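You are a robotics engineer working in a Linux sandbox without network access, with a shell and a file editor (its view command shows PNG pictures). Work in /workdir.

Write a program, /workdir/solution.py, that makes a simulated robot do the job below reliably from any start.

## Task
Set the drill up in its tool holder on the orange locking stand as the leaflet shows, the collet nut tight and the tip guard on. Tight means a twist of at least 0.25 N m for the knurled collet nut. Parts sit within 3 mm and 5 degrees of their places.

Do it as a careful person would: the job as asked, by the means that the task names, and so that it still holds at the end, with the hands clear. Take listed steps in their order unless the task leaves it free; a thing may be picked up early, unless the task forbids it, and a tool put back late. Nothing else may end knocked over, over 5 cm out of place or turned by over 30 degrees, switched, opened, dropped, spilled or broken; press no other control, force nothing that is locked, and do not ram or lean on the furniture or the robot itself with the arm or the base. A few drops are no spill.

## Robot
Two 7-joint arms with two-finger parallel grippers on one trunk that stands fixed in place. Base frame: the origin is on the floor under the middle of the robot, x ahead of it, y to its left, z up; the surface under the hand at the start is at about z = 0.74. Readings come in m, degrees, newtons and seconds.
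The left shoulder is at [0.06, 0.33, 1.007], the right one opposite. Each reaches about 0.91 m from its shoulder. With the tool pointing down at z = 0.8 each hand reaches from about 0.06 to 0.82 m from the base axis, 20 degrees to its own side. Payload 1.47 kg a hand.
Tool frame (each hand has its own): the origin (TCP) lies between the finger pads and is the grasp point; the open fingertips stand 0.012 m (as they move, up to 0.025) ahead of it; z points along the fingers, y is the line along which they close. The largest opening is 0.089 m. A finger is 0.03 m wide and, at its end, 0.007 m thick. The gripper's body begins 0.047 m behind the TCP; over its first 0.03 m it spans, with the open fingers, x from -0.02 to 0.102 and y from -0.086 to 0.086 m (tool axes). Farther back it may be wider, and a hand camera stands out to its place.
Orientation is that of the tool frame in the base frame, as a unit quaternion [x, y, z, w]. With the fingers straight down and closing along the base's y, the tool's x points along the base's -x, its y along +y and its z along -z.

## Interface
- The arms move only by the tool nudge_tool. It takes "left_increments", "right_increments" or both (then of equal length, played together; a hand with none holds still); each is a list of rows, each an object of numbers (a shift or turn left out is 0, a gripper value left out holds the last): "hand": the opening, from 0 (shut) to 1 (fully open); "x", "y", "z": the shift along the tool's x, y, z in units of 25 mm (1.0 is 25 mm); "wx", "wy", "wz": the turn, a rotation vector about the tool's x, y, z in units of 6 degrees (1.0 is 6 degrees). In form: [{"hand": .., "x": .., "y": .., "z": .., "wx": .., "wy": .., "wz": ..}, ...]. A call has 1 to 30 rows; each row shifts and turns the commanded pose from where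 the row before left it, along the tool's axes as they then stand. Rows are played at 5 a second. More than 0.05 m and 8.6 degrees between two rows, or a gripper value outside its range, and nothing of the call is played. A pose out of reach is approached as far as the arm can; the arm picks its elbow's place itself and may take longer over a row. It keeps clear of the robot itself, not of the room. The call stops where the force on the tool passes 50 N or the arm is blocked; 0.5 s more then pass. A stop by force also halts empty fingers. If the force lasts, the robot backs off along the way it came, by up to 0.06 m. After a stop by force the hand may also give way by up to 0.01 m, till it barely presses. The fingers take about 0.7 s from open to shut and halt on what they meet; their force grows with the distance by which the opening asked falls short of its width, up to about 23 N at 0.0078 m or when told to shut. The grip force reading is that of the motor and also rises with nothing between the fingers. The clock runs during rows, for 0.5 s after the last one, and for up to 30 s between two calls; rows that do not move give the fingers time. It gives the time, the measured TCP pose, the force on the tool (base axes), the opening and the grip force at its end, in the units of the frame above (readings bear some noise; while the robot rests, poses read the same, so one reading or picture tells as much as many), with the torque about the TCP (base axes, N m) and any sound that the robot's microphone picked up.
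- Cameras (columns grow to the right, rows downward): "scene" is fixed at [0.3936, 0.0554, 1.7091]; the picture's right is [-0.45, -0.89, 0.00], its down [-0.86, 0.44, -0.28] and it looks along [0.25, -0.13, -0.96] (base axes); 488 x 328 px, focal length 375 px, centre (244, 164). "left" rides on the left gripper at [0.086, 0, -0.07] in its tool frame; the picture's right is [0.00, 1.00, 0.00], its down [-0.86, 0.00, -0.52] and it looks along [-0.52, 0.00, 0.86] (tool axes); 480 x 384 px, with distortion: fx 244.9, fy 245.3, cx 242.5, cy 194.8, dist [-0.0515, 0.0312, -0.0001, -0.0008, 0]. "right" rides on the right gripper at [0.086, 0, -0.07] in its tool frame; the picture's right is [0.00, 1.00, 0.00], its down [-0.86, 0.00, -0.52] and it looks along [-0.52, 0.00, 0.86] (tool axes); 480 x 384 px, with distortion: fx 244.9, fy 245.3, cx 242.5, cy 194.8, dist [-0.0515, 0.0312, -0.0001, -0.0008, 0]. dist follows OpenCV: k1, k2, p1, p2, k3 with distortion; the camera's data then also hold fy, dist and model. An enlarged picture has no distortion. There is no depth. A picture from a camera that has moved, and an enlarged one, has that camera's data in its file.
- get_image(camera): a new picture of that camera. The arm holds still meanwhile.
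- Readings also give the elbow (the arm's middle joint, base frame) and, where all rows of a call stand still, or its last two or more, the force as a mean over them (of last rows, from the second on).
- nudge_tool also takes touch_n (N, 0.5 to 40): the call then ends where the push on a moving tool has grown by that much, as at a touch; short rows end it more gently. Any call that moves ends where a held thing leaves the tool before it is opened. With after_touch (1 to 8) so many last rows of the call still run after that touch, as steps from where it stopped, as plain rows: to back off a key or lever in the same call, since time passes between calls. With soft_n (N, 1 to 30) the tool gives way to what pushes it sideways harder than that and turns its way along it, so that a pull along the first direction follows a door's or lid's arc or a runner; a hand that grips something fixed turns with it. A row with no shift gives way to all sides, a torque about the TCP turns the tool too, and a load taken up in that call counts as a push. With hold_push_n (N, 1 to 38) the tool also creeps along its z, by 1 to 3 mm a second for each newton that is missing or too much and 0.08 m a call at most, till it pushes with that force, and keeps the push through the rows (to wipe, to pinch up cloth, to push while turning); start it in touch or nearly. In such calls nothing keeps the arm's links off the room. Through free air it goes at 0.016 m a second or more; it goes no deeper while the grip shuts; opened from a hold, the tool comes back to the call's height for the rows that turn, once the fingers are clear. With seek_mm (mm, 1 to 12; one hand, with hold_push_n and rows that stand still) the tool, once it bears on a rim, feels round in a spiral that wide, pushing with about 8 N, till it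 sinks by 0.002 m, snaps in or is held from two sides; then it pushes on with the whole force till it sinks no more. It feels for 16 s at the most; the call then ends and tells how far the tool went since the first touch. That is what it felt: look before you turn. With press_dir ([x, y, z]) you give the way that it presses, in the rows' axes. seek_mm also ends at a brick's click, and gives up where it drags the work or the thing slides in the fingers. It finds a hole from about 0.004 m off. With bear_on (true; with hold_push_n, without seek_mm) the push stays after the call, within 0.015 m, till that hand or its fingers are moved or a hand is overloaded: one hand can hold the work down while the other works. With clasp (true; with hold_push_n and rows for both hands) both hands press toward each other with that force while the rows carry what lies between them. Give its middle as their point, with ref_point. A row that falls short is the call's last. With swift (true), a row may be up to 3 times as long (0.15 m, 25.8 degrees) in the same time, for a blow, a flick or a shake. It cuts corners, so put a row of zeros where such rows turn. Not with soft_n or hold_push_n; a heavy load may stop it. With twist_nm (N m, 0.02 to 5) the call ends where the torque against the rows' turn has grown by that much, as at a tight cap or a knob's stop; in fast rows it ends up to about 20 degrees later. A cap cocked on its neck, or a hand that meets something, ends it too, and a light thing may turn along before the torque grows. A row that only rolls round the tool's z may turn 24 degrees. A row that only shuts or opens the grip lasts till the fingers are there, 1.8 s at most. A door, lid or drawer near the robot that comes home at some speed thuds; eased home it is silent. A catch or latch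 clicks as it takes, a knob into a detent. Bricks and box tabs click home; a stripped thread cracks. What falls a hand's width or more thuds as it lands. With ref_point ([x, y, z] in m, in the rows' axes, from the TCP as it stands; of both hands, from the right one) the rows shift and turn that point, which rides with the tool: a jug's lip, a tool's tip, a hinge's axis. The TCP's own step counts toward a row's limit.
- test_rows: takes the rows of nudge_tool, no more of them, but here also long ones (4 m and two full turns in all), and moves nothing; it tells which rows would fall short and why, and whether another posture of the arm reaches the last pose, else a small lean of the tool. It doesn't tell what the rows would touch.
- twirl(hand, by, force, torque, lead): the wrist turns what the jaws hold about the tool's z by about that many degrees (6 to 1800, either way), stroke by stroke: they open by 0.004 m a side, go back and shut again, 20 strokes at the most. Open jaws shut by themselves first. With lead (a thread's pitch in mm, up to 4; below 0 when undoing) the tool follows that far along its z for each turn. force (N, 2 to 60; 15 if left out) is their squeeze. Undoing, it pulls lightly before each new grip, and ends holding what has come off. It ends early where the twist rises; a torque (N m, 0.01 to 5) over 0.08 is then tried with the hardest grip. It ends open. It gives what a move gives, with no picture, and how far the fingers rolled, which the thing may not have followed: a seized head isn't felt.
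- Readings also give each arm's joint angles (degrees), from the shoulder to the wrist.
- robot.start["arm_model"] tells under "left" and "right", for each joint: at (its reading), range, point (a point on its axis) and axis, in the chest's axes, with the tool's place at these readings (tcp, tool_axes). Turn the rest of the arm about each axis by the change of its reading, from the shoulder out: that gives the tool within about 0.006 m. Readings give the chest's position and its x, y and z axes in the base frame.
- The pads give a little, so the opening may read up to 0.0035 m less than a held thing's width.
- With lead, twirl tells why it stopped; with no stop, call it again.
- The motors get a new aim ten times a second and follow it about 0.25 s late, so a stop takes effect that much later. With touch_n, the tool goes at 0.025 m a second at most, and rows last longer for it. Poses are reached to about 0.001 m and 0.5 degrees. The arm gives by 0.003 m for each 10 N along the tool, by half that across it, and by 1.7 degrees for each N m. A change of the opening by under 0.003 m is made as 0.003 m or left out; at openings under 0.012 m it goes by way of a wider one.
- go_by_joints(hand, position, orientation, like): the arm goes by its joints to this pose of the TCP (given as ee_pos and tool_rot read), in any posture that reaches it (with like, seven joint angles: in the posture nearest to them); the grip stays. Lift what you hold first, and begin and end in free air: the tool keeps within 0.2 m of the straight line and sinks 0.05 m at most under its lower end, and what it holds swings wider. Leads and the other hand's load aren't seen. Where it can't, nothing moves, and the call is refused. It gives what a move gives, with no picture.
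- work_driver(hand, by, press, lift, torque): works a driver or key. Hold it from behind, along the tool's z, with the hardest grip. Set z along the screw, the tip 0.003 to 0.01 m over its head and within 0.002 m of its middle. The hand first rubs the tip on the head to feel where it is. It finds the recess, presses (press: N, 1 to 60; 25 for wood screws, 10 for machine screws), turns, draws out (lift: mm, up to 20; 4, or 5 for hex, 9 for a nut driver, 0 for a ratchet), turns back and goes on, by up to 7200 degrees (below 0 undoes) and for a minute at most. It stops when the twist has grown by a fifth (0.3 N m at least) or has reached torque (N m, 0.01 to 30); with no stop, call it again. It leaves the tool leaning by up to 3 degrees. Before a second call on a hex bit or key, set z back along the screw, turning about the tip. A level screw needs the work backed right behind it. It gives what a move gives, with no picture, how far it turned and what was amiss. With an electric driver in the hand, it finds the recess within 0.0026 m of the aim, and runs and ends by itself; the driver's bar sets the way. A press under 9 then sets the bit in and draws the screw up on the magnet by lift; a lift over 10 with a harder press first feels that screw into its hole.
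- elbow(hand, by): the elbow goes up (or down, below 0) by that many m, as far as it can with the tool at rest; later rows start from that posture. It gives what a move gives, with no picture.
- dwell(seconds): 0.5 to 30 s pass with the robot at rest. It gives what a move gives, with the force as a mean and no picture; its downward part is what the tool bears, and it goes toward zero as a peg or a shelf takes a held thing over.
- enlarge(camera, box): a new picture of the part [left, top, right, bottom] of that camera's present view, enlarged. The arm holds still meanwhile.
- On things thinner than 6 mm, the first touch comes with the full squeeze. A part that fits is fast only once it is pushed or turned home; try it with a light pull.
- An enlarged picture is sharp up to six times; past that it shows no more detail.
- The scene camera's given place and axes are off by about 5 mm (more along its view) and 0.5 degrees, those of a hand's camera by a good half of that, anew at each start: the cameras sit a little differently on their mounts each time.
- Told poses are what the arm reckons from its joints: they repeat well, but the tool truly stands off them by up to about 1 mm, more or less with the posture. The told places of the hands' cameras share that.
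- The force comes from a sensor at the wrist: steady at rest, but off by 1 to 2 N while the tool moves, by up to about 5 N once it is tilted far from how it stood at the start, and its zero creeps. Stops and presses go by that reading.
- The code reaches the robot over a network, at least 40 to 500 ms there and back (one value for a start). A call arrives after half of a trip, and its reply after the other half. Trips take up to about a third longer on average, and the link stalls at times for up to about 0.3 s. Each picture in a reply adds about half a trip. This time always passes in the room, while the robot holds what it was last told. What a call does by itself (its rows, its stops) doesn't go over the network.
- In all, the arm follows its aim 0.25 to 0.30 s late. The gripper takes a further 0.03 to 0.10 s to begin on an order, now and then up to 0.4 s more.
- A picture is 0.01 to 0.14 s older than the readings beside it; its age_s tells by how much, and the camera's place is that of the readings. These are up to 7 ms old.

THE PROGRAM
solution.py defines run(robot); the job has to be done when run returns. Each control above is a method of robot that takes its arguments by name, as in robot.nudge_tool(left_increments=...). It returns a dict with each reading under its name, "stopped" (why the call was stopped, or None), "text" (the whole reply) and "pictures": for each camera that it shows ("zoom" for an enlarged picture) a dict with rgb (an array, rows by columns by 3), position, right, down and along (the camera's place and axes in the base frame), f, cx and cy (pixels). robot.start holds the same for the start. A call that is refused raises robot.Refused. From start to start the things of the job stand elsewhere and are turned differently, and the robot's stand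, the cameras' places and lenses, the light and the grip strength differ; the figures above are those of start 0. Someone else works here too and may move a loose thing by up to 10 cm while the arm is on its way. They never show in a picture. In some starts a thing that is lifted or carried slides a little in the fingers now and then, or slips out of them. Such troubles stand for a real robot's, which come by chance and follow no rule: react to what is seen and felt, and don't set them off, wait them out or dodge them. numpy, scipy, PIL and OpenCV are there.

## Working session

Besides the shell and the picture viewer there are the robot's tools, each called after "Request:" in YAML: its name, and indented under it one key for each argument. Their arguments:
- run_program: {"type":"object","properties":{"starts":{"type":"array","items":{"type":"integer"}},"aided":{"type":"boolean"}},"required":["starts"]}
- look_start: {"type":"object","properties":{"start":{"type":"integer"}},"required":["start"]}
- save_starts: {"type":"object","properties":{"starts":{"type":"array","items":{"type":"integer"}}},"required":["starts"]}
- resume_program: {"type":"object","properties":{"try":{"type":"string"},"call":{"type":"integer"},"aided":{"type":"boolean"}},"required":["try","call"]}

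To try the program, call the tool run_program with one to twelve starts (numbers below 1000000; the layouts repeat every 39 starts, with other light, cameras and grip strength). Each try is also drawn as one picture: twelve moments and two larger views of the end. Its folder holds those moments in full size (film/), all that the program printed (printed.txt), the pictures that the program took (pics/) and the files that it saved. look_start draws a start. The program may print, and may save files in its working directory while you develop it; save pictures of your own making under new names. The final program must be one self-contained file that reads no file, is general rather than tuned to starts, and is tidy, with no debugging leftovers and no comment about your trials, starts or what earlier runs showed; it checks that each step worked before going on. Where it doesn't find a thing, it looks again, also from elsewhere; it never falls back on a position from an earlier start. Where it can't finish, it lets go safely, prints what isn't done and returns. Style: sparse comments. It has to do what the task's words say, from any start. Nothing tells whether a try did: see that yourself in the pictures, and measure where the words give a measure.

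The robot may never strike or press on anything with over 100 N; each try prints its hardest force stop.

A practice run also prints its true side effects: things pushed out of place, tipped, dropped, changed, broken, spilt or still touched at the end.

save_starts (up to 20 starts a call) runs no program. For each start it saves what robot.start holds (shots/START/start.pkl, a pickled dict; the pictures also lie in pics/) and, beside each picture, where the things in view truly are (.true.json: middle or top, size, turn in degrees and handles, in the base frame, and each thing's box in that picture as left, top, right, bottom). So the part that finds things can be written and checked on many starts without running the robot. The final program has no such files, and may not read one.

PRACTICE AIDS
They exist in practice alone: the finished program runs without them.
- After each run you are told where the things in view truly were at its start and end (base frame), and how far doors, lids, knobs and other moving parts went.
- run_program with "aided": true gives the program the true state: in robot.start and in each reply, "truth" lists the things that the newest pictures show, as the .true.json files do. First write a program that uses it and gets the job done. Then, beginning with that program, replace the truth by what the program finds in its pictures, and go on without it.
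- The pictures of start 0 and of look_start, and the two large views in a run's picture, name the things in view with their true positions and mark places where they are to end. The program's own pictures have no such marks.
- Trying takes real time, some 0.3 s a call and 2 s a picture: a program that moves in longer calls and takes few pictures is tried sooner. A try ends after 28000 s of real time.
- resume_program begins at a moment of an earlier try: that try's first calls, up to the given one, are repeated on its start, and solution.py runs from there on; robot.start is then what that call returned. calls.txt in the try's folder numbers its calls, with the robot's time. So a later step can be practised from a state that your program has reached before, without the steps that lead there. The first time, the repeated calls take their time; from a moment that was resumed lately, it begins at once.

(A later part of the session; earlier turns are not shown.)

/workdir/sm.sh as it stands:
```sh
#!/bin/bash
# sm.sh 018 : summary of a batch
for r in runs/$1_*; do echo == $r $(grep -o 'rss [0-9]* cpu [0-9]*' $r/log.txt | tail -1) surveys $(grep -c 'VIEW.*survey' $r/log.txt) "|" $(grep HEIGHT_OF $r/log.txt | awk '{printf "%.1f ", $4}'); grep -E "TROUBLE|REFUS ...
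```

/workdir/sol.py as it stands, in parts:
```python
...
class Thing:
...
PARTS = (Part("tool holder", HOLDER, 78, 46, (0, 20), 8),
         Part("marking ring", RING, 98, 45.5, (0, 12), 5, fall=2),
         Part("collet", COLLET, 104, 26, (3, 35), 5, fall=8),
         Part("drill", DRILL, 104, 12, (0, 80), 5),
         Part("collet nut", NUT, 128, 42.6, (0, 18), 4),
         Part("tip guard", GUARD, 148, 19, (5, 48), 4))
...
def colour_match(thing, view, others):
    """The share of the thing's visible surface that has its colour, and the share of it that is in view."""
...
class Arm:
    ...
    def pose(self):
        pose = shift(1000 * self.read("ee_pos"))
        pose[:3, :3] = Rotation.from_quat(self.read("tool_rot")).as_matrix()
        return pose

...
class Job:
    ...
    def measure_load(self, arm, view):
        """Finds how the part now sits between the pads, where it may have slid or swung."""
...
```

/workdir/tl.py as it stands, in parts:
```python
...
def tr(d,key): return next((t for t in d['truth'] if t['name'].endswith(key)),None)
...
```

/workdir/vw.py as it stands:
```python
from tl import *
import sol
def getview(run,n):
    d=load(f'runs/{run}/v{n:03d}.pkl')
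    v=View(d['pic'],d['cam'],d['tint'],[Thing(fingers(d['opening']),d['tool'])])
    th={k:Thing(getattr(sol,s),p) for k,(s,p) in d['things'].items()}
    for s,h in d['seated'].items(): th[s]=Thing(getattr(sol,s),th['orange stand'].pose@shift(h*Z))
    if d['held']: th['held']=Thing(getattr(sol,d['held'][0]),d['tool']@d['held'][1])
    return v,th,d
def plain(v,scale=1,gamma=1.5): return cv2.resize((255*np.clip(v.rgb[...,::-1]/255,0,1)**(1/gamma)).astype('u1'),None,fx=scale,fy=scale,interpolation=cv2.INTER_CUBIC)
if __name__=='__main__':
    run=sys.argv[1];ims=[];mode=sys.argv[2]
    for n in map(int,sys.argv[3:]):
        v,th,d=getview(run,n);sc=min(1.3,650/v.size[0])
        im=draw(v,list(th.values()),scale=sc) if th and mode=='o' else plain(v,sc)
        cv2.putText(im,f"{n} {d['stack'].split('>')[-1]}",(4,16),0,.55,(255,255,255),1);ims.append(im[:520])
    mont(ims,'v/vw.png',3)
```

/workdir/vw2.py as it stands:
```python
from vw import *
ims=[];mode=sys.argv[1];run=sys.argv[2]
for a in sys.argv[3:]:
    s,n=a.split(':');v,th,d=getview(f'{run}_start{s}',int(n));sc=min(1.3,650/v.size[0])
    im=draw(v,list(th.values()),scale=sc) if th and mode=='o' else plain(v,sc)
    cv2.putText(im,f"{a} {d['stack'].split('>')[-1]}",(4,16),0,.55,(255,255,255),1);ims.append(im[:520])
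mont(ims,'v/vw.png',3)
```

```bash
cd /workdir && export OMP_NUM_THREADS=1 OPENBLAS_NUM_THREADS=1 && cat > t_hd.py <<'E'
from vw import *
import sol
class A:
    def __init__(s,d): s.pose=d['tool'];s.part=next(p for p in PARTS if p.shape is getattr(sol,d['held'][0]));s.held=d['held'][1]
    load=property(lambda s:Thing(s.part.shape,s.pose@s.held))
class J:
    def __init__(s,th): s.o=[t for k,t in th.items() if k!='held']
    def others(s): return s.o
S=[];f0=sol.sureness_of
def sp(thing,edges,view,others):
    r=f0(thing,edges,view,others);S.append((edges,*colour_match(thing,view,others),(edges+2*r)/3));return r
sol.sureness_of=sp
runs=[r[5:] for p in sys.argv[2:] for r in sorted(glob.glob(f'runs/{p}*'))]
for run in runs[int(sys.argv[1])::2]:
    for f in sorted(glob.glob(f'runs/{run}/v*.pkl')):
        d=load(f)
        if not d['held'] or d['held'][0]!='DRILL': continue
        n=int(f[-7:-4]);v,th,d=getview(run,n);T=tr(d,'bit')
        a=A(d);S.clear()
        try: Job.measure_load(J(th),a,v);e=a.load.middle-np.array(T['centre'])*1e3
        except Trouble: e=np.full(3,99.)
        print(run,n,e.round(1),'narrow',np.round(S[0],2),'wide',len(S)>1 and round(max(s[3] for s in S[1:]),2),flush=True)
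        break
E
(python3 t_hd.py 0 017 018 019 020 > v/s0.txt 2>&1 &) ; python3 t_hd.py 1 017 018 019 020 > v/s1.txt 2>&1; sleep 5; cat v/s0.txt v/s1.txt
```

```text
017_start39 19 [ 1.  -0.6  0.3] narrow [0.49 0.75 0.97 0.49] wide False
017_start41 19 [ 0.9 -0.4 -0.9] narrow [0.47 0.74 0.92 0.47] wide False
017_start49 20 [ 1.   0.7 -0.2] narrow [0.44 0.75 0.94 0.44] wide False
017_start53 27 [-0.3  0.1 -0.9] narrow [0.53 0.64 0.95 0.43] wide False
017_start55 27 [ 0.1  0.6 -0.4] narrow [0.53 0.86 0.88 0.53] wide False
017_start57 21 [ 0.6 -0.4 -0.1] narrow [0.52 0.79 0.93 0.52] wide False
018_start79 18 [-0.5 -0.9  0.4] narrow [0.52 0.8  0.94 0.52] wide False
018_start82 18 [ 1.4 -0.6 -0.5] narrow [0.37 0.67 0.95 0.32] wide 0.37
018_start84 28 [0.6 0.7 0.2] narrow [0.56 0.78 0.94 0.56] wide False
018_start87 18 [ 0.8  0.1 -0.5] narrow [0.46 0.71 0.89 0.43] wide False
018_start91 18 [-0.6  0.2 -0.3] narrow [0.54 0.78 0.95 0.54] wide False
018_start94 24 [ 1.4 -0.8 -0.2] narrow [0.52 0.79 0.93 0.52] wide False
019_start117 18 [-0.1 -0.1 -0.4] narrow [0.53 0.85 0.93 0.53] wide False
019_start119 30 [-0.7 -0.2 -1. ] narrow [0.54 0.73 0.94 0.53] wide False
019_start125 19 [-0.6  1.5 -1.3] narrow [0.45 0.8  0.94 0.45] wide False
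019_start129 22 [ 0.2 -0.1  0. ] narrow [0.56 0.83 0.95 0.56] wide False
019_start131 18 [-0.2  0.6 -0.2] narrow [0.51 0.76 0.94 0.51] wide False
019_start135 26 [2.6 1.6 0.7] narrow [0.55 0.76 0.89 0.55] wide False
020_start159 36 [ 0.5  0.1 -0. ] narrow [0.54 0.77 0.95 0.54] wide False
020_start163 73 [ 0.7 -1.   1.2] narrow [0.52 0.78 0.97 0.52] wide False
020_start167 38 [ 1.3  0.4 -0.2] narrow [0.41 0.77 0.93 0.41] wide False
020_start170 37 [-1.  -0.1 -1.2] narrow [0.33 0.38 0.89 0.16] wide 0.42
020_start174 50 [-0.7 -0.1  0.7] narrow [0.46 0.71 0.94 0.43] wide False
017_start47 24 [-0.5  0.9 -0.5] narrow [0.44 0.79 0.94 0.44] wide False
017_start54 26 [-0.   0.3 -0.8] narrow [0.56 0.74 0.95 0.55] wide False
017_start58 23 [ 0.3  0.  -0.7] narrow [0.48 0.8  0.94 0.48] wide False
018_start81 29 [0.  0.9 0.8] narrow [0.51 0.73 0.89 0.5 ] wide False
018_start83 24 [-2.3  0.  -0.1] narrow [0.52 0.79 0.95 0.52] wide False
018_start85 20 [0.2 0.5 0.1] narrow [0.5  0.75 0.94 0.5 ] wide False
018_start88 19 [-0.7  0.5 -1. ] narrow [0.46 0.74 0.92 0.45] wide False
018_start93 20 [-0.1  0.1 -0.5] narrow [0.48 0.77 0.92 0.48] wide False
018_start95 18 [ 0.4 -0.2 -2.1] narrow [0.55 0.74 0.87 0.54] wide False
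019_start118 23 [ 1.4 -0.9 -1.5] narrow [0.41 0.74 0.95 0.4 ] wide False
019_start121 18 [ 0.6  1.4 -0.7] narrow [0.42 0.75 0.94 0.42] wide False
019_start128 18 [ 0.7  0.3 -0.3] narrow [0.38 0.67 0.95 0.32] wide 0.37
019_start130 23 [ 0.   0.1 -0.7] narrow [0.55 0.67 0.94 0.48] wide False
019_start132 24 [-0.2  0.9 -1.6] narrow [0.54 0.72 0.94 0.52] wide False
019_start136 20 [-0.4 -0.8 -1.4] narrow [0.55 0.79 0.92 0.55] wide False
020_start161 71 [ 0.4 -0.8  1.1] narrow [0.5  0.78 0.92 0.5 ] wide False
020_start165 36 [-0.1  1.7  0.1] narrow [0.42 0.76 0.94 0.42] wide False
020_start169 87 [ 2.4  2.1 -1.3] narrow [0.5  0.87 0.98 0.5 ] wide False
020_start175 49 [1.1 2.2 0.1] narrow [0.23 0.33 0.94 0.1 ] wide 0.31
```

Request:
run_program:
  starts: [195,196,197,199,201,203,205,207,209,211,213,214]
  aided: true

```text
start 195: the program ran to its end; ended at 490 s after 206 calls; force stops 0; side effects: none; picture: runs/021_start195/film.png
truly, at the start (base frame, m): tool holder middle [0.694, -0.041, 0.762], turned 179.0 degrees; marking ring middle [0.788, 0.125, 0.746], turned -124.0 degrees; collet middle [0.566, -0.145, 0.76], turned 95.0 degrees; drill bit middle [0.74, -0.125, 0.786], turned 180.0 degrees; tip guard middle [0.559, -0.002, 0.764], turned -60.0 degrees; knurled collet nut middle [0.56, -0.081, 0.753], turned -148.0 degrees
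truly, at the end (base frame, m): tool holder middle [0.68, 0.05, 0.809], turned 91.0 degrees; marking ring middle [0.68, 0.05, 0.844], turned -133.0 degrees; collet middle [0.68, 0.05, 0.864], turned 123.0 degrees; tip guard middle [0.68, 0.05, 0.912], turned -49.0 degrees; knurled collet nut middle [0.68, 0.05, 0.875], turned -149.0 degrees
The drill is set up. real 920 s

start 196: the program ran to its end; ended at 504 s after 224 calls; force stops 0; side effects: none; picture: runs/021_start196/film.png
truly, at the start (base frame, m): tool holder middle [0.63, 0.193, 0.762], turned -175.0 degrees; marking ring middle [0.641, 0.365, 0.746], turned -33.0 degrees; collet middle [0.694, 0.171, 0.76], turned 124.0 degrees; drill bit middle [0.69, -0.075, 0.786], turned 180.0 degrees; tip guard middle [0.528, 0.118, 0.764], turned -86.0 degrees; knurled collet nut middle [0.447, 0.122, 0.753], turned -29.0 degrees
truly, at the end (base frame, m): tool holder middle [0.63, 0.1, 0.809], turned -89.0 degrees; marking ring middle [0.63, 0.1, 0.844], turned -72.0 degrees; collet middle [0.63, 0.1, 0.864], turned 116.0 degrees; drill bit middle [0.63, 0.101, 0.886], turned -169.0 degrees; tip guard middle [0.631, 0.1, 0.912], turned -67.0 degrees; knurled collet nut middle [0.63, 0.1, 0.875], turned -39.0 degrees
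The drill is set up. real 893 s

start 197: the program ran to its end; ended at 522 s after 252 calls; force stops 0; side effects: none; picture: runs/021_start197/film.png
truly, at the start (base frame, m): tool holder middle [0.653, 0.005, 0.762], turned -60.0 degrees; marking ring middle [0.361, 0.174, 0.746], turned -27.0 degrees; collet middle [0.666, 0.179, 0.76], turned -37.0 degrees; drill bit middle [0.64, -0.225, 0.786], turned 180.0 degrees; tip guard middle [0.549, -0.19, 0.764], turned 27.0 degrees; knurled collet nut middle [0.417, -0.157, 0.753], turned -16.0 degrees
truly, at the end (base frame, m): tool holder middle [0.58, -0.051, 0.809], turned 91.0 degrees; marking ring middle [0.58, -0.051, 0.844], turned -65.0 degrees; collet middle [0.58, -0.051, 0.864], turned -52.0 degrees; drill bit middle [0.58, -0.05, 0.886], turned -168.0 degrees; tip guard middle [0.581, -0.051, 0.912], turned 46.0 degrees; knurled collet nut middle [0.58, -0.051, 0.875], turned -21.0 degrees
the collet nut left the fingers; trying again
The drill is set up. real 928 s

start 199: the program ran to its end; ended at 488 s after 213 calls; force stops 0; side effects: none; picture: runs/021_start199/film.png
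truly, at the start (base frame, m): tool holder middle [0.611, 0.187, 0.762], turned 171.0 degrees; marking ring middle [0.429, -0.008, 0.746], turned -173.0 degrees; collet middle [0.497, 0.068, 0.76], turned -51.0 degrees; drill bit middle [0.64, -0.225, 0.786], turned 180.0 degrees; tip guard middle [0.495, -0.133, 0.764], turned 70.0 degrees; knurled collet nut middle [0.58, -0.177, 0.753], turned 76.0 degrees; leaflet middle [0.831, -0.04, 0.873], turned -91.0 degrees
truly, at the end (base frame, m): tool holder middle [0.58, -0.05, 0.809], turned -91.0 degrees; marking ring middle [0.58, -0.05, 0.844], turned -164.0 degrees; collet middle [0.58, -0.05, 0.864], turned -57.0 degrees; drill bit middle [0.58, -0.05, 0.886], turned -161.0 degrees; tip guard middle [0.58, -0.049, 0.912], turned 70.0 degrees; knurled collet nut middle [0.58, -0.05, 0.875], turned 64.0 degrees
The drill is set up. real 906 s

start 201: the program ran to its end; ended at 519 s after 234 calls; force stops 0; side effects: none; picture: runs/021_start201/film.png
truly, at the start (base frame, m): tool holder middle [0.586, 0.156, 0.762], turned -171.0 degrees; marking ring middle [0.504, 0.111, 0.746], turned -114.0 degrees; collet middle [0.569, -0.025, 0.76], turned -33.0 degrees; drill bit middle [0.69, -0.125, 0.786], turned -180.0 degrees; tip guard middle [0.624, -0.054, 0.764], turned 62.0 degrees; knurled collet nut middle [0.733, 0.004, 0.753], turned -82.0 degrees
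truly, at the end (base frame, m): tool holder middle [0.63, 0.05, 0.809], turned 91.0 degrees; marking ring middle [0.63, 0.049, 0.844], turned -94.0 degrees; collet middle [0.63, 0.049, 0.864], turned 1.0 degrees; drill bit middle [0.63, 0.049, 0.886], turned -157.0 degrees; tip guard middle [0.631, 0.049, 0.912], turned 72.0 degrees; knurled collet nut middle [0.63, 0.05, 0.875], turned -84.0 degrees
the tool holder left the fingers; trying again
The drill is set up. real 939 s

start 203: the program ran to its end; ended at 537 s after 221 calls; force stops 0; side effects: none; picture: runs/021_start203/film.png
truly, at the start (base frame, m): tool holder middle [0.459, -0.121, 0.762], turned 89.0 degrees; marking ring middle [0.371, -0.07, 0.746], turned -68.0 degrees; collet middle [0.447, 0.166, 0.76], turned -62.0 degrees; drill bit middle [0.69, -0.275, 0.786], turned -180.0 degrees; tip guard middle [0.518, -0.133, 0.764], turned 162.0 degrees; knurled collet nut middle [0.753, -0.086, 0.753], turned 94.0 degrees
truly, at the end (base frame, m): tool holder middle [0.63, -0.1, 0.809], turned 91.0 degrees; marking ring middle [0.63, -0.1, 0.844], turned -76.0 degrees; collet middle [0.63, -0.1, 0.864], turned -95.0 degrees; drill bit middle [0.63, -0.1, 0.886], turned -154.0 degrees; tip guard middle [0.631, -0.1, 0.912], turned 142.0 degrees; knurled collet nut middle [0.63, -0.1, 0.875], turned 60.0 degrees
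The drill is set up. real 938 s

start 205: the program ran to its end; ended at 890 s after 508 calls; force stops 0; side effects: none; picture: runs/021_start205/film.png
truly, at the start (base frame, m): tool holder middle [0.456, -0.113, 0.762], turned 119.0 degrees; marking ring middle [0.567, 0.173, 0.746], turned 47.0 degrees; collet middle [0.598, 0.294, 0.76], turned -139.0 degrees; drill bit middle [0.69, -0.275, 0.786], turned 180.0 degrees; tip guard middle [0.717, -0.194, 0.764], turned 156.0 degrees; knurled collet nut middle [0.546, 0.091, 0.753], turned -7.0 degrees
truly, at the end (base frame, m): tool holder middle [0.63, -0.1, 0.809], turned -89.0 degrees; marking ring middle [0.63, -0.1, 0.844], turned 14.0 degrees; collet middle [0.63, -0.1, 0.864], turned 155.0 degrees; drill bit middle [0.828, -0.15, 0.746], turned -170.0 degrees; tip guard middle [0.717, -0.194, 0.764], turned 156.0 degrees; knurled collet nut middle [0.546, 0.091, 0.753], turned -7.0 degrees
the tool holder left the fingers; trying again
the collet left the fingers; trying again
the fingers shut to 0 mm on the collet; trying again
the drill left the fingers; trying again
the fingers shut to 0 mm on the drill; trying again
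the drill cannot be grasped where it is; trying again
the drill cannot be grasped where it is; trying again
the drill cannot be grasped where it is; trying again
the drill cannot be grasped where it is; trying again
the drill cannot be grasped where it is; trying again
Not done: fit the drill, fit the collet nut, tighten the nut, fit the tip guard real 1503 s

start 207: the program ran to its end; ended at 478 s after 227 calls; force stops 0; side effects: none; picture: runs/021_start207/film.png
truly, at the start (base frame, m): tool holder middle [0.451, 0.179, 0.762], turned 21.0 degrees; marking ring middle [0.52, 0.053, 0.746], turned 138.0 degrees; collet middle [0.689, 0.305, 0.76], turned -39.0 degrees; drill bit middle [0.69, -0.125, 0.786], turned 180.0 degrees; tip guard middle [0.675, -0.05, 0.764], turned 77.0 degrees; knurled collet nut middle [0.719, 0.198, 0.753], turned -127.0 degrees
truly, at the end (base frame, m): tool holder middle [0.63, 0.05, 0.809], turned -90.0 degrees; marking ring middle [0.63, 0.05, 0.844], turned 149.0 degrees; collet middle [0.63, 0.05, 0.864], turned -74.0 degrees; drill bit middle [0.63, 0.05, 0.886], turned -159.0 degrees; tip guard middle [0.63, 0.05, 0.912], turned 86.0 degrees; knurled collet nut middle [0.63, 0.05, 0.875], turned -161.0 degrees
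the fingers shut to 0 mm on the collet; trying again
The drill is set up. real 888 s

start 209: the program ran to its end; ended at 482 s after 218 calls; force stops 0; side effects: none; picture: runs/021_start209/film.png
truly, at the start (base frame, m): tool holder middle [0.59, -0.071, 0.762], turned -155.0 degrees; marking ring middle [0.685, 0.169, 0.746], turned 83.0 degrees; collet middle [0.652, 0.072, 0.76], turned -2.0 degrees; drill bit middle [0.64, -0.125, 0.786], turned 180.0 degrees; tip guard middle [0.44, -0.014, 0.764], turned -51.0 degrees; knurled collet nut middle [0.495, 0.139, 0.753], turned 69.0 degrees
truly, at the end (base frame, m): tool holder middle [0.58, 0.05, 0.809], turned -89.0 degrees; marking ring middle [0.58, 0.05, 0.844], turned 27.0 degrees; collet middle [0.58, 0.05, 0.864], turned -17.0 degrees; drill bit middle [0.58, 0.05, 0.886], turned -159.0 degrees; tip guard middle [0.581, 0.05, 0.912], turned -30.0 degrees; knurled collet nut middle [0.58, 0.05, 0.875], turned 48.0 degrees
the fingers do not get round the marking ring; trying again
The drill is set up. real 899 s

start 211: the program ran to its end; ended at 473 s after 206 calls; force stops 0; side effects: none; picture: runs/021_start211/film.png
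truly, at the start (base frame, m): tool holder middle [0.538, 0.01, 0.762], turned 66.0 degrees; marking ring middle [0.71, 0.125, 0.746], turned 117.0 degrees; collet middle [0.479, 0.229, 0.76], turned -176.0 degrees; drill bit middle [0.69, -0.175, 0.786], turned 180.0 degrees; tip guard middle [0.522, -0.107, 0.764], turned 137.0 degrees; knurled collet nut middle [0.517, 0.125, 0.753], turned -87.0 degrees
truly, at the end (base frame, m): tool holder middle [0.63, -0.001, 0.809], turned 90.0 degrees; marking ring middle [0.63, 0.0, 0.844], turned 106.0 degrees; collet middle [0.63, 0.0, 0.864], turned 170.0 degrees; drill bit middle [0.63, 0.0, 0.886], turned -160.0 degrees; tip guard middle [0.63, 0.0, 0.912], turned 137.0 degrees; knurled collet nut middle [0.63, -0.001, 0.875], turned -140.0 degrees
The drill is set up. real 884 s

start 213: the program ran to its end; ended at 489 s after 197 calls; force stops 0; side effects: none; picture: runs/021_start213/film.png
truly, at the start (base frame, m): tool holder middle [0.593, 0.406, 0.762], turned 17.0 degrees; marking ring middle [0.433, 0.284, 0.746], turned -94.0 degrees; collet middle [0.487, 0.145, 0.76], turned 3.0 degrees; drill bit middle [0.64, -0.075, 0.786], turned 180.0 degrees; tip guard middle [0.499, 0.035, 0.764], turned 105.0 degrees; knurled collet nut middle [0.468, -0.05, 0.753], turned -85.0 degrees
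truly, at the end (base frame, m): tool holder middle [0.58, 0.099, 0.809], turned -89.0 degrees; marking ring middle [0.58, 0.099, 0.844], turned -123.0 degrees; collet middle [0.58, 0.099, 0.864], turned -27.0 degrees; drill bit middle [0.58, 0.099, 0.886], turned -158.0 degrees; tip guard middle [0.58, 0.099, 0.912], turned 118.0 degrees; knurled collet nut middle [0.58, 0.099, 0.875], turned -85.0 degrees
The drill is set up. real 876 s

start 214: the program ran to its end; ended at 501 s after 237 calls; force stops 0; side effects: none; picture: runs/021_start214/film.png
truly, at the start (base frame, m): tool holder middle [0.668, -0.049, 0.762], turned -116.0 degrees; marking ring middle [0.393, 0.058, 0.746], turned -66.0 degrees; collet middle [0.654, 0.126, 0.76], turned 157.0 degrees; drill bit middle [0.64, -0.225, 0.786], turned 180.0 degrees; tip guard middle [0.566, -0.249, 0.764], turned -148.0 degrees; knurled collet nut middle [0.661, 0.06, 0.753], turned -172.0 degrees
truly, at the end (base frame, m): tool holder middle [0.58, -0.051, 0.809], turned 91.0 degrees; marking ring middle [0.58, -0.05, 0.844], turned -84.0 degrees; collet middle [0.58, -0.051, 0.864], turned 136.0 degrees; drill bit middle [0.58, -0.051, 0.886], turned -159.0 degrees; tip guard middle [0.58, -0.05, 0.912], turned -128.0 degrees; knurled collet nut middle [0.58, -0.051, 0.875], turned 159.0 degrees
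The drill is set up. real 894 s
```

```bash
cd /workdir && ./sm.sh 021; grep -nE "TROUBLE|PLAN|FIND|LEAFLET|EXAMINE" runs/021_start205/log.txt | cut -c1-220 | sed -n 25,120p
```

```text
== runs/021_start195 rss 310 cpu 93 surveys 4 | 78.5 97.0 103.4 101.1 127.8 121.7 147.9
== runs/021_start196 rss 310 cpu 74 surveys 4 | 86.9 77.0 97.6 103.7 101.5 127.4 121.5 147.9
== runs/021_start197 rss 304 cpu 69 surveys 6 | 79.0 98.0 102.9 102.3 0.0 128.3 121.8 148.1
[158 t254] TROUBLE install>insert>approach>travel the collet nut left the fingers
== runs/021_start199 rss 343 cpu 100 surveys 6 | 78.7 97.6 104.2 100.6 127.4 121.1 148.0
== runs/021_start201 rss 301 cpu 107 surveys 6 | 0.0 86.9 77.6 97.3 102.6 102.5 127.0 121.5 146.9
[29 t68] TROUBLE install>take>lift the tool holder left the fingers
== runs/021_start203 rss 302 cpu 86 surveys 6 | 76.4 96.9 102.3 100.8 127.0 121.3 147.1
== runs/021_start205 rss 370 cpu 309 surveys 38 | 0.0 86.5 77.4 97.6 0.0 102.6 0.0 0.0 0.0 0.0 0.0
[28 t68] TROUBLE install>take>lift the tool holder left the fingers
[136 t294] TROUBLE install>take>lift the collet left the fingers
[168 t351] TROUBLE install>take the fingers shut to 0 mm on the collet
[228 t454] TROUBLE install>insert>approach>travel the drill left the fingers
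[249 t475] PLAN none drill 1.7s
[249 t475] PLAN none drill 1.7s
[260 t506] TROUBLE install>rearrange>take the fingers shut to 0 mm on the drill
[260 t506] PLAN none drill 1.3s
[260 t506] PLAN none drill 1.4s
[265 t517] PLAN none drill 0.1s
[265 t517] TROUBLE install>rearrange the drill cannot be grasped where it is
[286 t536] PLAN none drill 1.1s
[286 t536] PLAN none drill 1.0s
[286 t536] PLAN none drill 0.0s
[286 t536] TROUBLE install>rearrange the drill cannot be grasped where it is
[354 t622] PLAN none drill 0.8s
[354 t622] PLAN none drill 0.8s
[354 t622] PLAN none drill 0.1s
[354 t622] TROUBLE install>rearrange the drill cannot be grasped where it is
[430 t758] PLAN none drill 1.5s
[430 t758] PLAN none drill 1.4s
[430 t758] PLAN none drill 0.1s
[430 t758] TROUBLE install>rearrange the drill cannot be grasped where it is
[506 t881] PLAN none drill 1.3s
[506 t881] PLAN none drill 1.1s
[506 t881] PLAN none drill 0.0s
[506 t881] TROUBLE install>rearrange the drill cannot be grasped where it is
== runs/021_start207 rss 309 cpu 89 surveys 6 | 78.2 96.8 103.3 102.0 127.3 121.6 147.9
[84 t150] TROUBLE install>take the fingers shut to 0 mm on the collet
== runs/021_start209 rss 305 cpu 83 surveys 4 | 78.6 97.6 104.1 101.8 127.0 120.8 147.3
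[31 t68] REFUSED go_by_joints it found no way there; nothing moved
[63 t120] TROUBLE install>take the fingers do not get round the marking ring
== runs/021_start211 rss 310 cpu 81 surveys 4 | 77.0 96.7 103.1 101.3 126.9 121.3 148.0
== runs/021_start213 rss 300 cpu 78 surveys 4 | 77.8 95.8 103.3 102.7 126.8 121.4 147.6
[67 t143] LOWER False
== runs/021_start214 rss 314 cpu 73 surveys 4 | 87.4 77.7 97.4 103.1 101.6 127.6 121.8 147.7
152:[136 t294] TROUBLE install>take>lift the collet left the fingers
163:[157 t313] LEAFLET [ 825.7 -178.5] 12.5
164:[157 t313] FIND collet COLLET [596.6 298.6 760. ] ax [  0   0 100] TRUTH err [0.6 0.6 0. ] tilt 0 est 0.0 1.4s
165:[157 t313] PLAN collet left cost 10.9/6.4/1.1 lean 8 tip [ 1.1 -0.  27.1] tilt 8 open 38.0 13.4s
170:[162 t340] EXAMINE 23 COLLET [596.5 298.4 760. ] ax [  0   0 100] TRUTH err [0.5 0.4 0. ] tilt 0 est 0.0 d [-0.  -0.2  0. ] 0deg q0.57 0s
171:[162 t340] PLAN collet left cost 10.5/6.4/0.8 lean 8 tip [ 1.1 -0.  27.1] tilt 8 open 38.0 0.1s
178:[168 t351] TROUBLE install>take the fingers shut to 0 mm on the collet
179:[168 t351] PLAN collet left cost 10.6/6.4/0.8 lean 8 tip [ 1.1 -0.  27.1] tilt 8 open 38.0 13.7s
182:[171 t368] EXAMINE 24 COLLET [591.9 295.7 760. ] ax [  0   0 100] TRUTH err [-63.1 -42.3   0. ] tilt 0 est 0.0 d [-4.7 -2.6  0. ] 0deg q0.00 2s
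188:[188 t382] LEAFLET [ 825.3 -178.3] 12.5
189:[188 t382] FIND collet COLLET [655.9 338.2 760. ] ax [  0   0 100] TRUTH err [0.9 0.2 0. ] tilt 0 est 0.0 0.9s
190:[188 t382] PLAN collet left cost 10.9/6.4/1.3 lean 8 tip [ 1.1 -0.  27.1] tilt 8 open 38.0 0.1s
195:[193 t394] EXAMINE 27 COLLET [656.1 337.9 760. ] ax [  0   0 100] TRUTH err [ 1.1 -0.1  0. ] tilt 0 est 0.0 d [ 0.2 -0.3  0. ] 0deg q0.62 0s
196:[193 t394] PLAN collet left cost 10.5/6.4/0.9 lean 8 tip [ 1.1 -0.  27.1] tilt 8 open 38.0 0.1s
225:[215 t428] PLAN drill right cost 4.3/1.6/1.8 lean 0 tip [ 0. -0. 50.] tilt 0 open 24.0 3.3s
232:[222 t442] EXAMINE 31 DRILL [ 690.3 -275.8  786.5] ax [  0   0 100] TRUTH err [ 0.3 -0.8  0.5] tilt 0 est 0.0 d [ 0.9 -2.2  0. ] 0deg q0.57 0s
233:[222 t442] PLAN drill right cost 3.5/1.6/1.0 lean 0 tip [ 0. -0. 50.] tilt 0 open 24.0 0.1s
242:[228 t454] TROUBLE install>insert>approach>travel the drill left the fingers
253:[249 t475] LEAFLET [ 825.4 -178.4] 12.6
255:[249 t475] FIND drill DRILL [ 810.8 -184.5  745.9] ax [-22  98   0] TRUTH err [-2.2  7.5 -0.1] tilt 90 est 90.0 4.3s
256:[249 t475] PLAN none drill 1.7s
257:[249 t475] PLAN none drill 1.7s
258:[249 t475] PLAN drill right cost 22.3/11.2/6.1 lean 0 tip [ 6.   0.  42.5] tilt 30 open 88.8 0.2s
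263:[254 t492] EXAMINE 35 DRILL [ 813.2 -193.1  745.9] ax [-21  98   0] TRUTH err [ 0.2 -1.1 -0.1] tilt 90 est 90.0 d [ 2.4 -8.6  0. ] 0deg q0.47 1s
264:[254 t492] PLAN drill right cost 21.8/11.2/5.5 lean 0 tip [ 6.   0.  42.5] tilt 30 open 88.8 0.1s
272:[260 t506] TROUBLE install>rearrange>take the fingers shut to 0 mm on the drill
273:[260 t506] PLAN none drill 1.3s
274:[260 t506] PLAN none drill 1.4s
275:[260 t506] PLAN drill right cost 24.5/10.0/9.1 lean 0 tip [ 0.   0.  42.5] tilt 20 open 88.8 0.2s
280:[265 t517] EXAMINE 36 DRILL [ 818.3 -156.3  750.5] ax [-16  99  -3] TRUTH err [-9.7 -6.3  4.5] tilt 90 est 91.5 d [ 5.  36.9  4.6] 3deg q0.44 1s
281:[265 t517] PLAN none drill 0.1s
282:[265 t517] TROUBLE install>rearrange the drill cannot be grasped where it is
293:[286 t536] LEAFLET [ 839.4 -171.8] 10.6
295:[286 t536] FIND drill DRILL [ 833.  -147.2  745.9] ax [-18  98   0] TRUTH err [ 5.   2.8 -0.1] tilt 90 est 90.0 2.4s
296:[286 t536] PLAN none drill 1.1s
297:[286 t536] PLAN none drill 1.0s
298:[286 t536] PLAN none drill 0.0s
299:[286 t536] TROUBLE install>rearrange the drill cannot be grasped where it is
309:[306 t563] LEAFLET [ 839.2 -171.3] 10.6
311:[306 t563] FIND drill None 4.5s
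316:[322 t583] LEAFLET [ 839.2 -171.3] 10.6
317:[322 t583] FIND drill None 3.3s
322:[338 t603] LEAFLET [ 839.1 -169.8] 10.3
324:[338 t603] FIND drill None 2.3s
329:[354 t622] LEAFLET [ 839.1 -169.8] 10.3
330:[354 t622] FIND drill None 5.1s
332:[354 t622] FIND drill DRILL [892.3 455.3 745.9] ax [100  10   0] TRUTH err [ 64.3 605.3  -0.1] tilt 90 est 90.0 12.1s
333:[354 t622] PLAN none drill 0.8s
334:[354 t622] PLAN none drill 0.8s
335:[354 t622] PLAN none drill 0.1s
336:[354 t622] TROUBLE install>rearrange the drill cannot be grasped where it is
347:[375 t668] LEAFLET [ 839.2 -171.6] 10.6
349:[375 t668] FIND drill None 4.5s
354:[391 t688] LEAFLET [ 839.2 -171.6] 10.6
355:[391 t688] FIND drill None 2.3s
360:[407 t706] LEAFLET [ 839.1 -169.9] 10.4
362:[407 t706] FIND drill None 1.4s
367:[423 t725] LEAFLET [ 839.1 -169.9] 10.4
368:[423 t725] FIND drill None 4.4s
370:[423 t725] FIND drill DRILL [ 818.8 -100.6  752.9] ax [  -9 -100    0] TRUTH err [-9.2 49.4  6.9] tilt 90 est 90.0 11.3s
371:[423 t725] PLAN drill right cost 15.1/7.7/4.7 lean 80 tip [ 3.9 -0.  69.3] tilt 22 open 24.0 1.1s
378:[430 t758] EXAMINE 58 DRILL [ 826.1 -152.3  745.9] ax [-15  99   0] TRUTH err [-1.9 -2.3 -0.1] tilt 90 est 90.0 d [  7.3 -51.6  -7. ] 166deg q0.64 1s
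379:[430 t758] PLAN none drill 1.5s
380:[430 t758] PLAN none drill 1.4s
381:[430 t758] PLAN none drill 0.1s
382:[430 t758] TROUBLE install>rearrange the drill cannot be grasped where it is
393:[451 t780] LEAFLET [ 838.9 -171.3] 10.6
395:[451 t780] FIND drill None 4.5s
400:[467 t799] LEAFLET [ 838.9 -171.3] 10.6
401:[467 t799] FIND drill None 3.1s
406:[483 t819] LEAFLET [ 838.8 -170.7] 10.5
408:[483 t819] FIND drill None 2.3s
413:[499 t838] LEAFLET [ 838.8 -170.7] 10.5
414:[499 t838] FIND drill None 6.3s
416:[499 t838] FIND drill DRILL [ 822.1 -106.5  752.9] ax [   3 -100    0] TRUTH err [-5.9 43.5  6.9] tilt 90 est 90.0 16.8s
417:[499 t838] PLAN drill right cost 21.2/10.4/8.1 lean 80 tip [ 3.9 -0.  77.3] tilt 22 open 18.0 1.9s
424:[506 t881] EXAMINE 68 DRILL [ 826.8 -152.4  745.9] ax [-16  99   0] TRUTH err [-1.2 -2.4 -0.1] tilt 90 est 90.0 d [  4.8 -45.9  -7. ] 172deg q0.67 1s
425:[506 t881] PLAN none drill 1.3s
426:[506 t881] PLAN none drill 1.1s
427:[506 t881] PLAN none drill 0.0s
428:[506 t881] TROUBLE install>rearrange the drill cannot be grasped where it is
```

View /workdir/runs/021_start205/film.png

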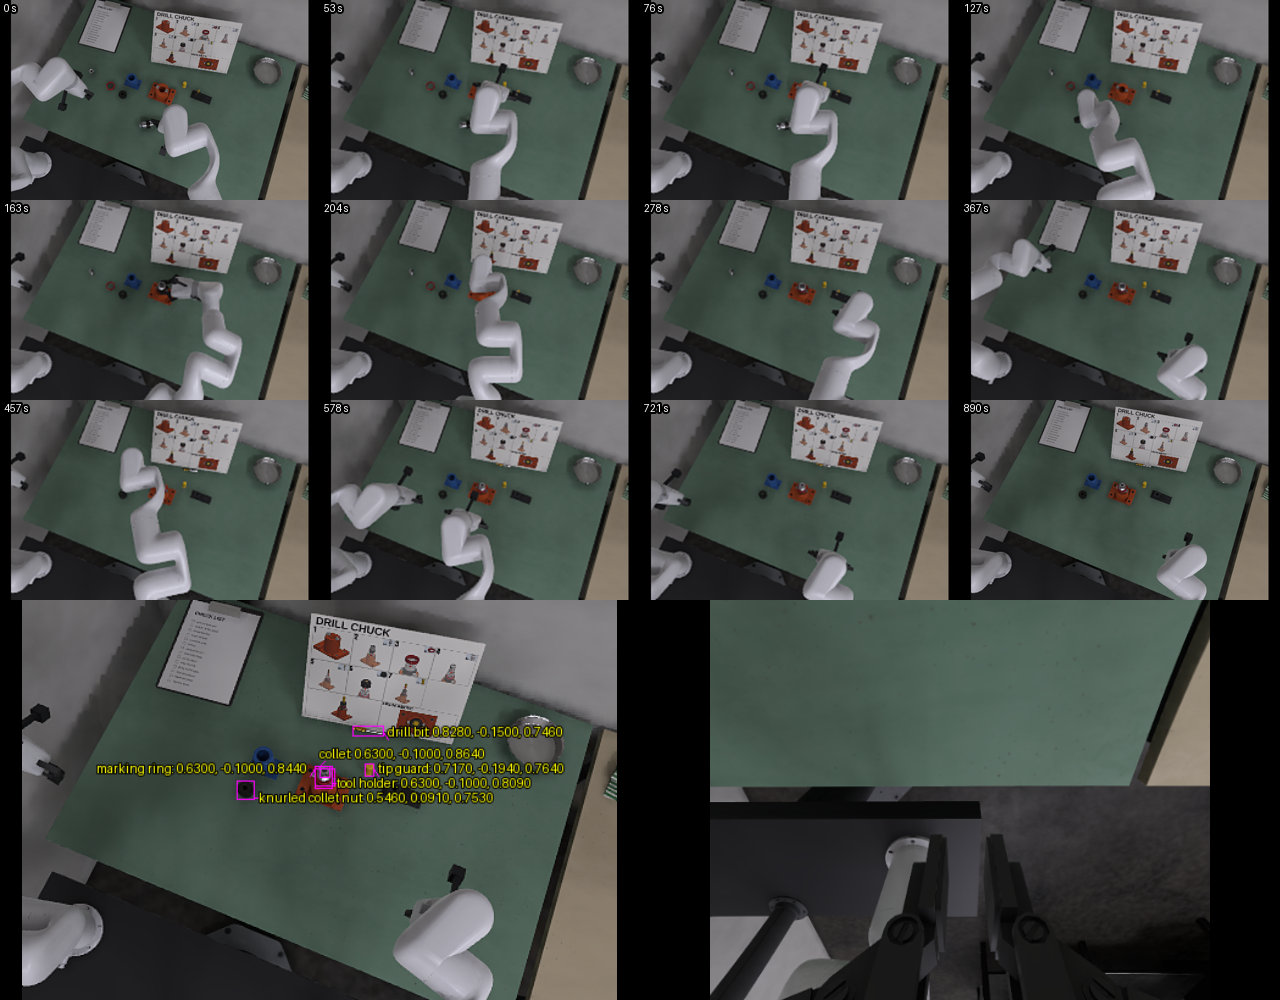

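```bash
cd /workdir && sed -n 236,283p runs/021_start205/log.txt | cut -c1-200; grep -h LEAFLET runs/02[01]*/log.txt runs/019*/log.txt | awk '{print $4,$5,$6,$7}' | tr -d '[]' | sort -n | awk 'NR%8==1' ; python3 vw2.py p 021 205:33 205:35 205:36 205:58; ls runs/021_start205 | head -20
```

```text
[225 t448]   nudge r [ 690.3 -276.1  819. ] F [-0.3, -0.8, -0.4] w23.6 {'touch_n': 4}  
[226 t450]   nudge r [ 690.3 -276.2  819. ] F [0.1, -0.8, -0.3] w12.0   
[227 t453]   nudge r [ 689.6 -275.6  929.1] F [0.0, -0.9, -1.2] w12.0   
[227 t453] STATION cost 0.9 [ 628.9 -101.   919. ] fall 0.0 [17. 30.  6. 84. -4. 66. -6.]
[228 t454]   go_by r [ 630.2 -102.6  983.6] F [-0.1, -1.0, -0.9] w0.0  stopped (right hand): the held thing left the tool; the commanded pose is now the measured one {'heard': 'thud', 'stopped (right 
[228 t454] TEXT clock: 454.4 | left_ee_pos: [0.3511, 0.4286, 1.0704] | left_tool_rot: [1.0, 0.0, 0.001, 0.0] | left_contact_force: [0.4, 0.1, -0.2] | left_wrist_torque: [-0.03, 0.06, 0.0] | left_grip_
[228 t454] TROUBLE install>insert>approach>travel the drill left the fingers
[229 t456]   go_by r [ 556.   -16.3 1003.5] F [-0.4, -0.3, -0.2] w0.0   
[231 t457] VIEW 32 recover>check>height_of>look_at_stand right lens [ 85.3  -1.5 -65.2] rss 311 cpu 142
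[231 t457] STAND [629.3 -98.3] d [0.3 2.6]
[231 t457] HEIGHT_OF None
[232 t461]   go_by r [ 550.9 -190.8 1125.5] F [-0.4, -0.3, -0.7] w0.0   
[233 t464]   nudge r [ 549.8 -191.4 1125.2] F [-0.3, -0.2, -0.8] w88.8   
[234 t466]   go_by l [ 548.9  189.  1120.6] F [0.4, -0.1, 0.4] w37.6   
[235 t468]   nudge l [ 549.1  187.8 1120.5] F [0.5, -0.2, 0.4] w88.8   
[242 t470] VIEW 33 recover>survey left lens [ 88.4  -2.  -68.9] rss 311 cpu 143
[249 t475] VIEW 34 recover>survey right lens [ 85.3  -1.5 -65.2] rss 311 cpu 144
[249 t475] LEAFLET [ 825.4 -178.4] 12.6
[249 t475] RECHECK failed drill
[249 t475] FIND drill DRILL [ 810.8 -184.5  745.9] ax [-22  98   0] TRUTH err [-2.2  7.5 -0.1] tilt 90 est 90.0 4.3s
[249 t475] PLAN none drill 1.7s
[249 t475] PLAN none drill 1.7s
[249 t475] PLAN drill right cost 22.3/11.2/6.1 lean 0 tip [ 6.   0.  42.5] tilt 30 open 88.8 0.2s
[250 t487]   go_by l [ 349.6  430.5 1070. ] F [0.5, 0.2, -0.1] w88.8   
[251 t489]   go_by r [ 694.3 -174.1  997.2] F [0.3, 0.1, -1.1] w88.8   
[252 t491]   go_by r [ 779.6 -191.1  813. ] F [-0.3, -0.2, -0.5] w88.8   
[254 t492] VIEW 35 install>rearrange>take>look_closely right lens [ 85.3  -1.5 -65.2] rss 311 cpu 151
[254 t492] EXAMINE 35 DRILL [ 813.2 -193.1  745.9] ax [-21  98   0] TRUTH err [ 0.2 -1.1 -0.1] tilt 90 est 90.0 d [ 2.4 -8.6  0. ] 0deg q0.47 1s
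[254 t492] PLAN drill right cost 21.8/11.2/5.5 lean 0 tip [ 6.   0.  42.5] tilt 30 open 88.8 0.1s
[255 t495]   nudge r [ 782.1 -199.4  812.7] F [-0.4, -0.1, -0.9] w88.8   
[256 t498]   nudge r [ 802.1 -196.5  777.9] F [-0.1, -0.4, -0.6] w88.8 {'touch_n': 4}  
[257 t499]   nudge r [ 811.4 -194.1  761.2] F [-0.4, 0.0, -0.6] w88.8 {'touch_n': 4}  
[258 t502]   nudge r [ 813.  -193.1  766.9] F [-0.3, 0.1, 0.0] w0.0  stopped in row 1 (right hand): the held thing left the tool; the commanded pose is now the measured one {'stopped in row 1 (right h
[258 t502] TEXT clock: 501.7 | left_ee_pos: [0.3498, 0.43, 1.0699] | left_tool_rot: [1.0, 0.0, 0.001, -0.002] | left_contact_force: [0.2, 0.3, 0.0] | left_mean force: [0.2, 0.2, 0.03] | left_wrist_tor
[259 t503]   nudge r [ 813.3 -192.4  766.8] F [-0.3, -0.3, -0.5] w88.8   
[260 t506]   nudge r [ 782.6 -199.3  817.9] F [-0.2, 0.1, -0.7] w88.8   
[260 t506] TROUBLE install>rearrange>take the fingers shut to 0 mm on the drill
[260 t506] PLAN none drill 1.3s
[260 t506] PLAN none drill 1.4s
[260 t506] PLAN drill right cost 24.5/10.0/9.1 lean 0 tip [ 0.   0.  42.5] tilt 20 open 88.8 0.2s
[261 t511]   go_by r [ 788.3 -243.   832.7] F [-0.1, -0.1, -0.6] w88.8   
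[262 t514]   go_by r [ 788.2 -198.4  905.3] F [-0.6, -0.5, -0.7] w88.8   
[263 t515]   go_by r [ 789.1 -198.8  814.7] F [-0.1, -0.5, -1.3] w88.8   
[265 t517] VIEW 36 install>rearrange>take>look_closely right lens [ 85.3  -1.5 -65.2] rss 311 cpu 156
[265 t517] EXAMINE 36 DRILL [ 818.3 -156.3  750.5] ax [-16  99  -3] TRUTH err [-9.7 -6.3  4.5] tilt 90 est 91.5 d [ 5.  36.9  4.6] 3deg q0.44 1s
[265 t517] PLAN none drill 0.1s
[265 t517] TROUBLE install>rearrange the drill cannot be grasped where it is
[266 t520]   go_by r [ 789.  -199.1  905.1] F [-0.5, -0.5, -0.7] w88.8   
leaflet LEAFLET  421.9
leaflet LEAFLET 854. 102.6
leaflet LEAFLET 881.8 600.5
695.6 -0.2 16.3 
706.4 92.1 3.2 
706.8 91.4 3.4 
719.6 149.9 20.2 
719.8 149.9 20.2 
719.9 149.7 20.2 
720.5 148.6 20.1 
720.6 148.7 20.1 
720.8 148.8 19.9 
721. 149.2 19.9 
 751.7 -103.9 -0.5
 751.9 -105.5 -0.2
752.1 -28.6 -7.1 
752.2 -28.6 -7.1 
752.3 -28.6 -7.2 
752.4 -28.6 -7.3 
752.6 -28.8 -7.1 
756.3 143.6 -2.4 
756.6 143.3 -2.4 
756.7 143.1 -2.4 
 756.8 -102.7 -2.3
756.8 143.3 -2.4 
756.8 143.5 -2.4 
756.8 144.3 -2.4 
756.9 143.1 -2.4 
756.9 144.2 -2.5 
757. 143.3 -2.4 
757. 144.2 -2.4 
757. 144.2 -2.5 
757. 144.3 -2.5 
757.1 144.3 -2.5 
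786.1 590.6 6.2 
786.3 587.5 6.2 
786.3 590.7 6.2 
793. 154.3 -4.9 
803.7 -89.8 3.0 
804.7 -89.7 2.5 
805.3 -89.5 2.5 
807.9 -27.9 -1.6 
813. -28.4 -1.6 
813.3 -28.4 -1.6 
813.5 -28.3 -1.6 
823.4 -31.4 -9.0 
823.6 -31.6 -9.0 
823.8 -31.3 -9.0 
823.9 -31.  -9.0
823.9 -31.5 -9.0 
824. -31.3 -9.1 
 838.8 -170.7 10.5
 839.2 -171.3 10.6
862. 70.7 -5.7 
862.6 70.7 -5.6 
863. 70.4 -5.4 
863. 70.8 -5.4 
863.2 70.6 -5.5 
863.4 70.4 -5.4 
905.5 -18.1 6.2 
906.1 -23.8 6.1 
906.6 -23.9 6.2 
907.4 -23.4 6.6 
909.4 -23.1 7.2 
909.8 -24.  7.1
calls.txt
film
film.png
log.txt
pics
printed.txt
solution.py
v001.pkl
v002.pkl
v003.pkl
v004.pkl
v005.pkl
v006.pkl
v007.pkl
v008.pkl
v009.pkl
v010.pkl
v011.pkl
v012.pkl
v013.pkl
```

View /workdir/v/vw.png

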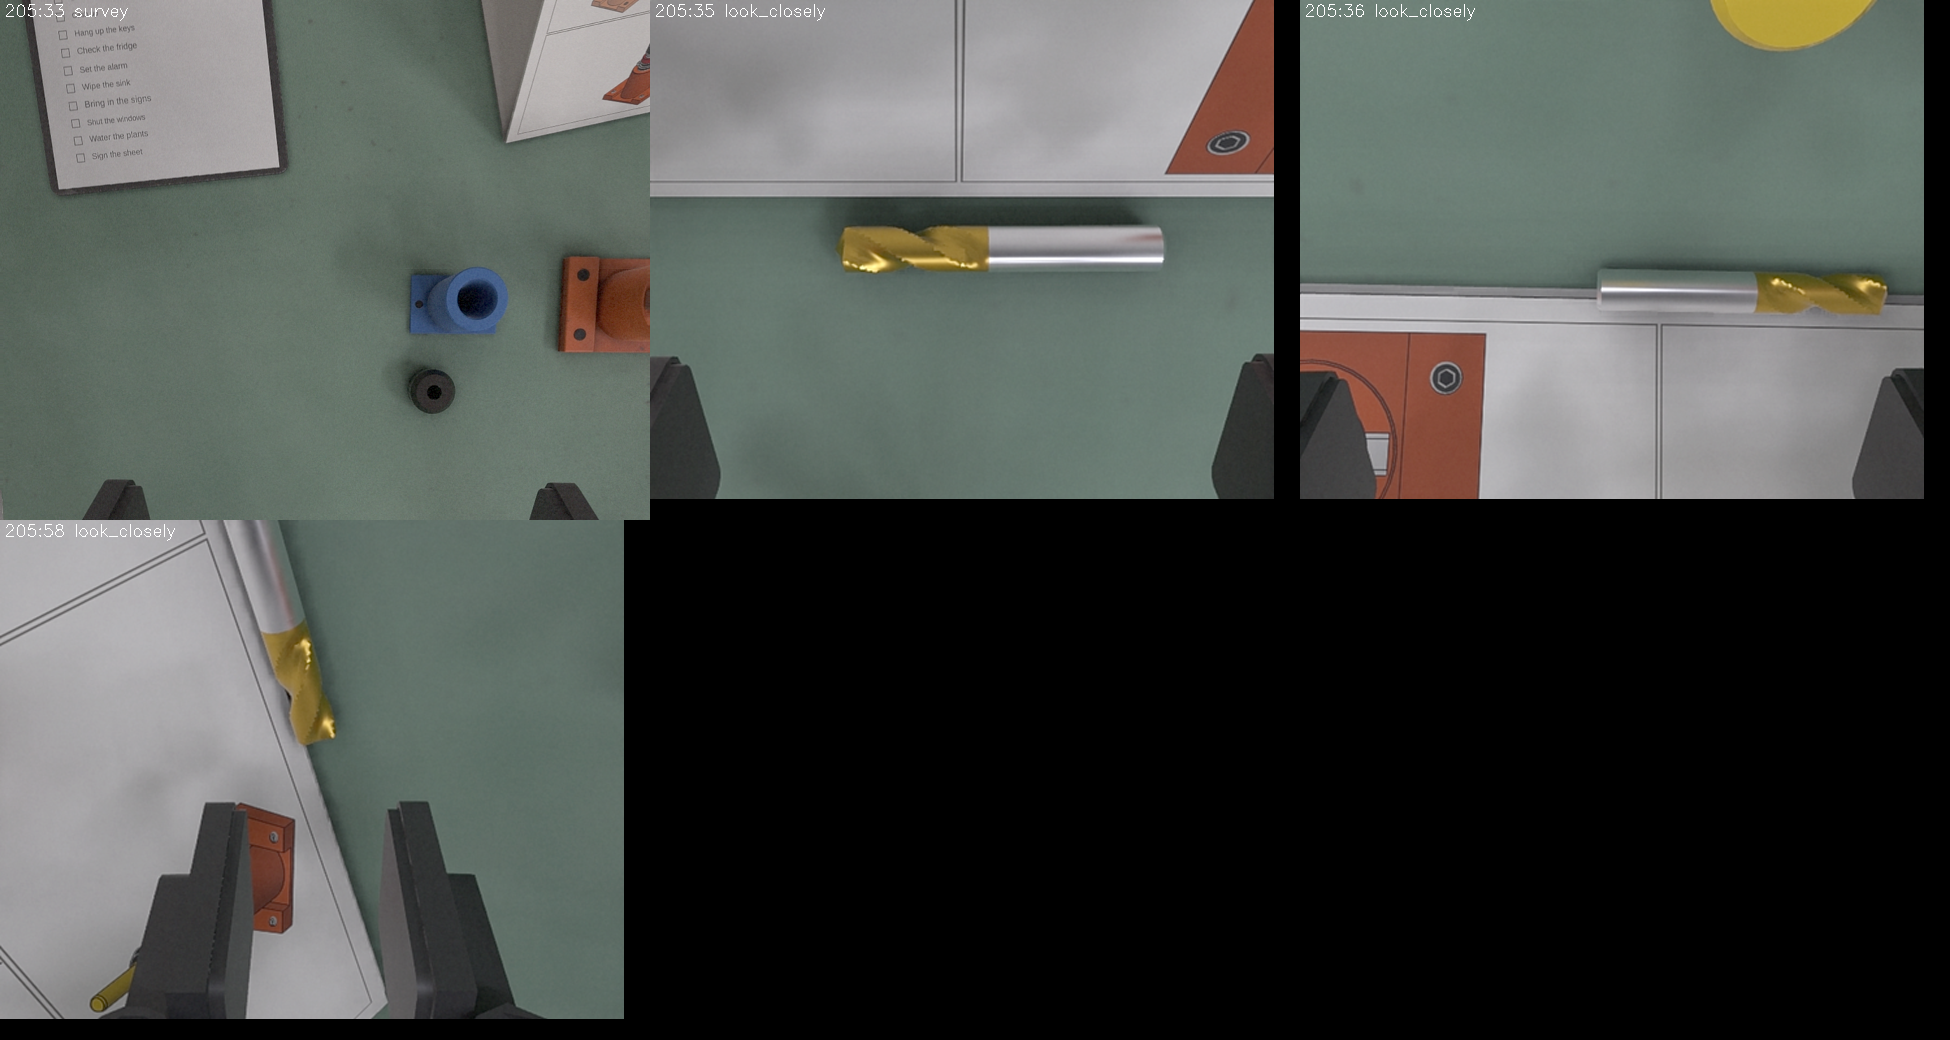

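```bash
cd /workdir && python3 - <<'E'
import cv2,glob,numpy as np
ims=[]
for n in range(20):
    f=sorted(glob.glob(f'shots/{n}/pics/*scene*.png'))[0]
    im=cv2.imread(f);im=cv2.resize(im,(390,262));cv2.putText(im,str(n),(4,16),0,.6,(0,255,255),2);ims.append(im)
cv2.imwrite('v/sc.png',np.vstack([np.hstack(ims[i:i+4]) for i in range(0,20,4)]))
E
```

```text
(no output)
```

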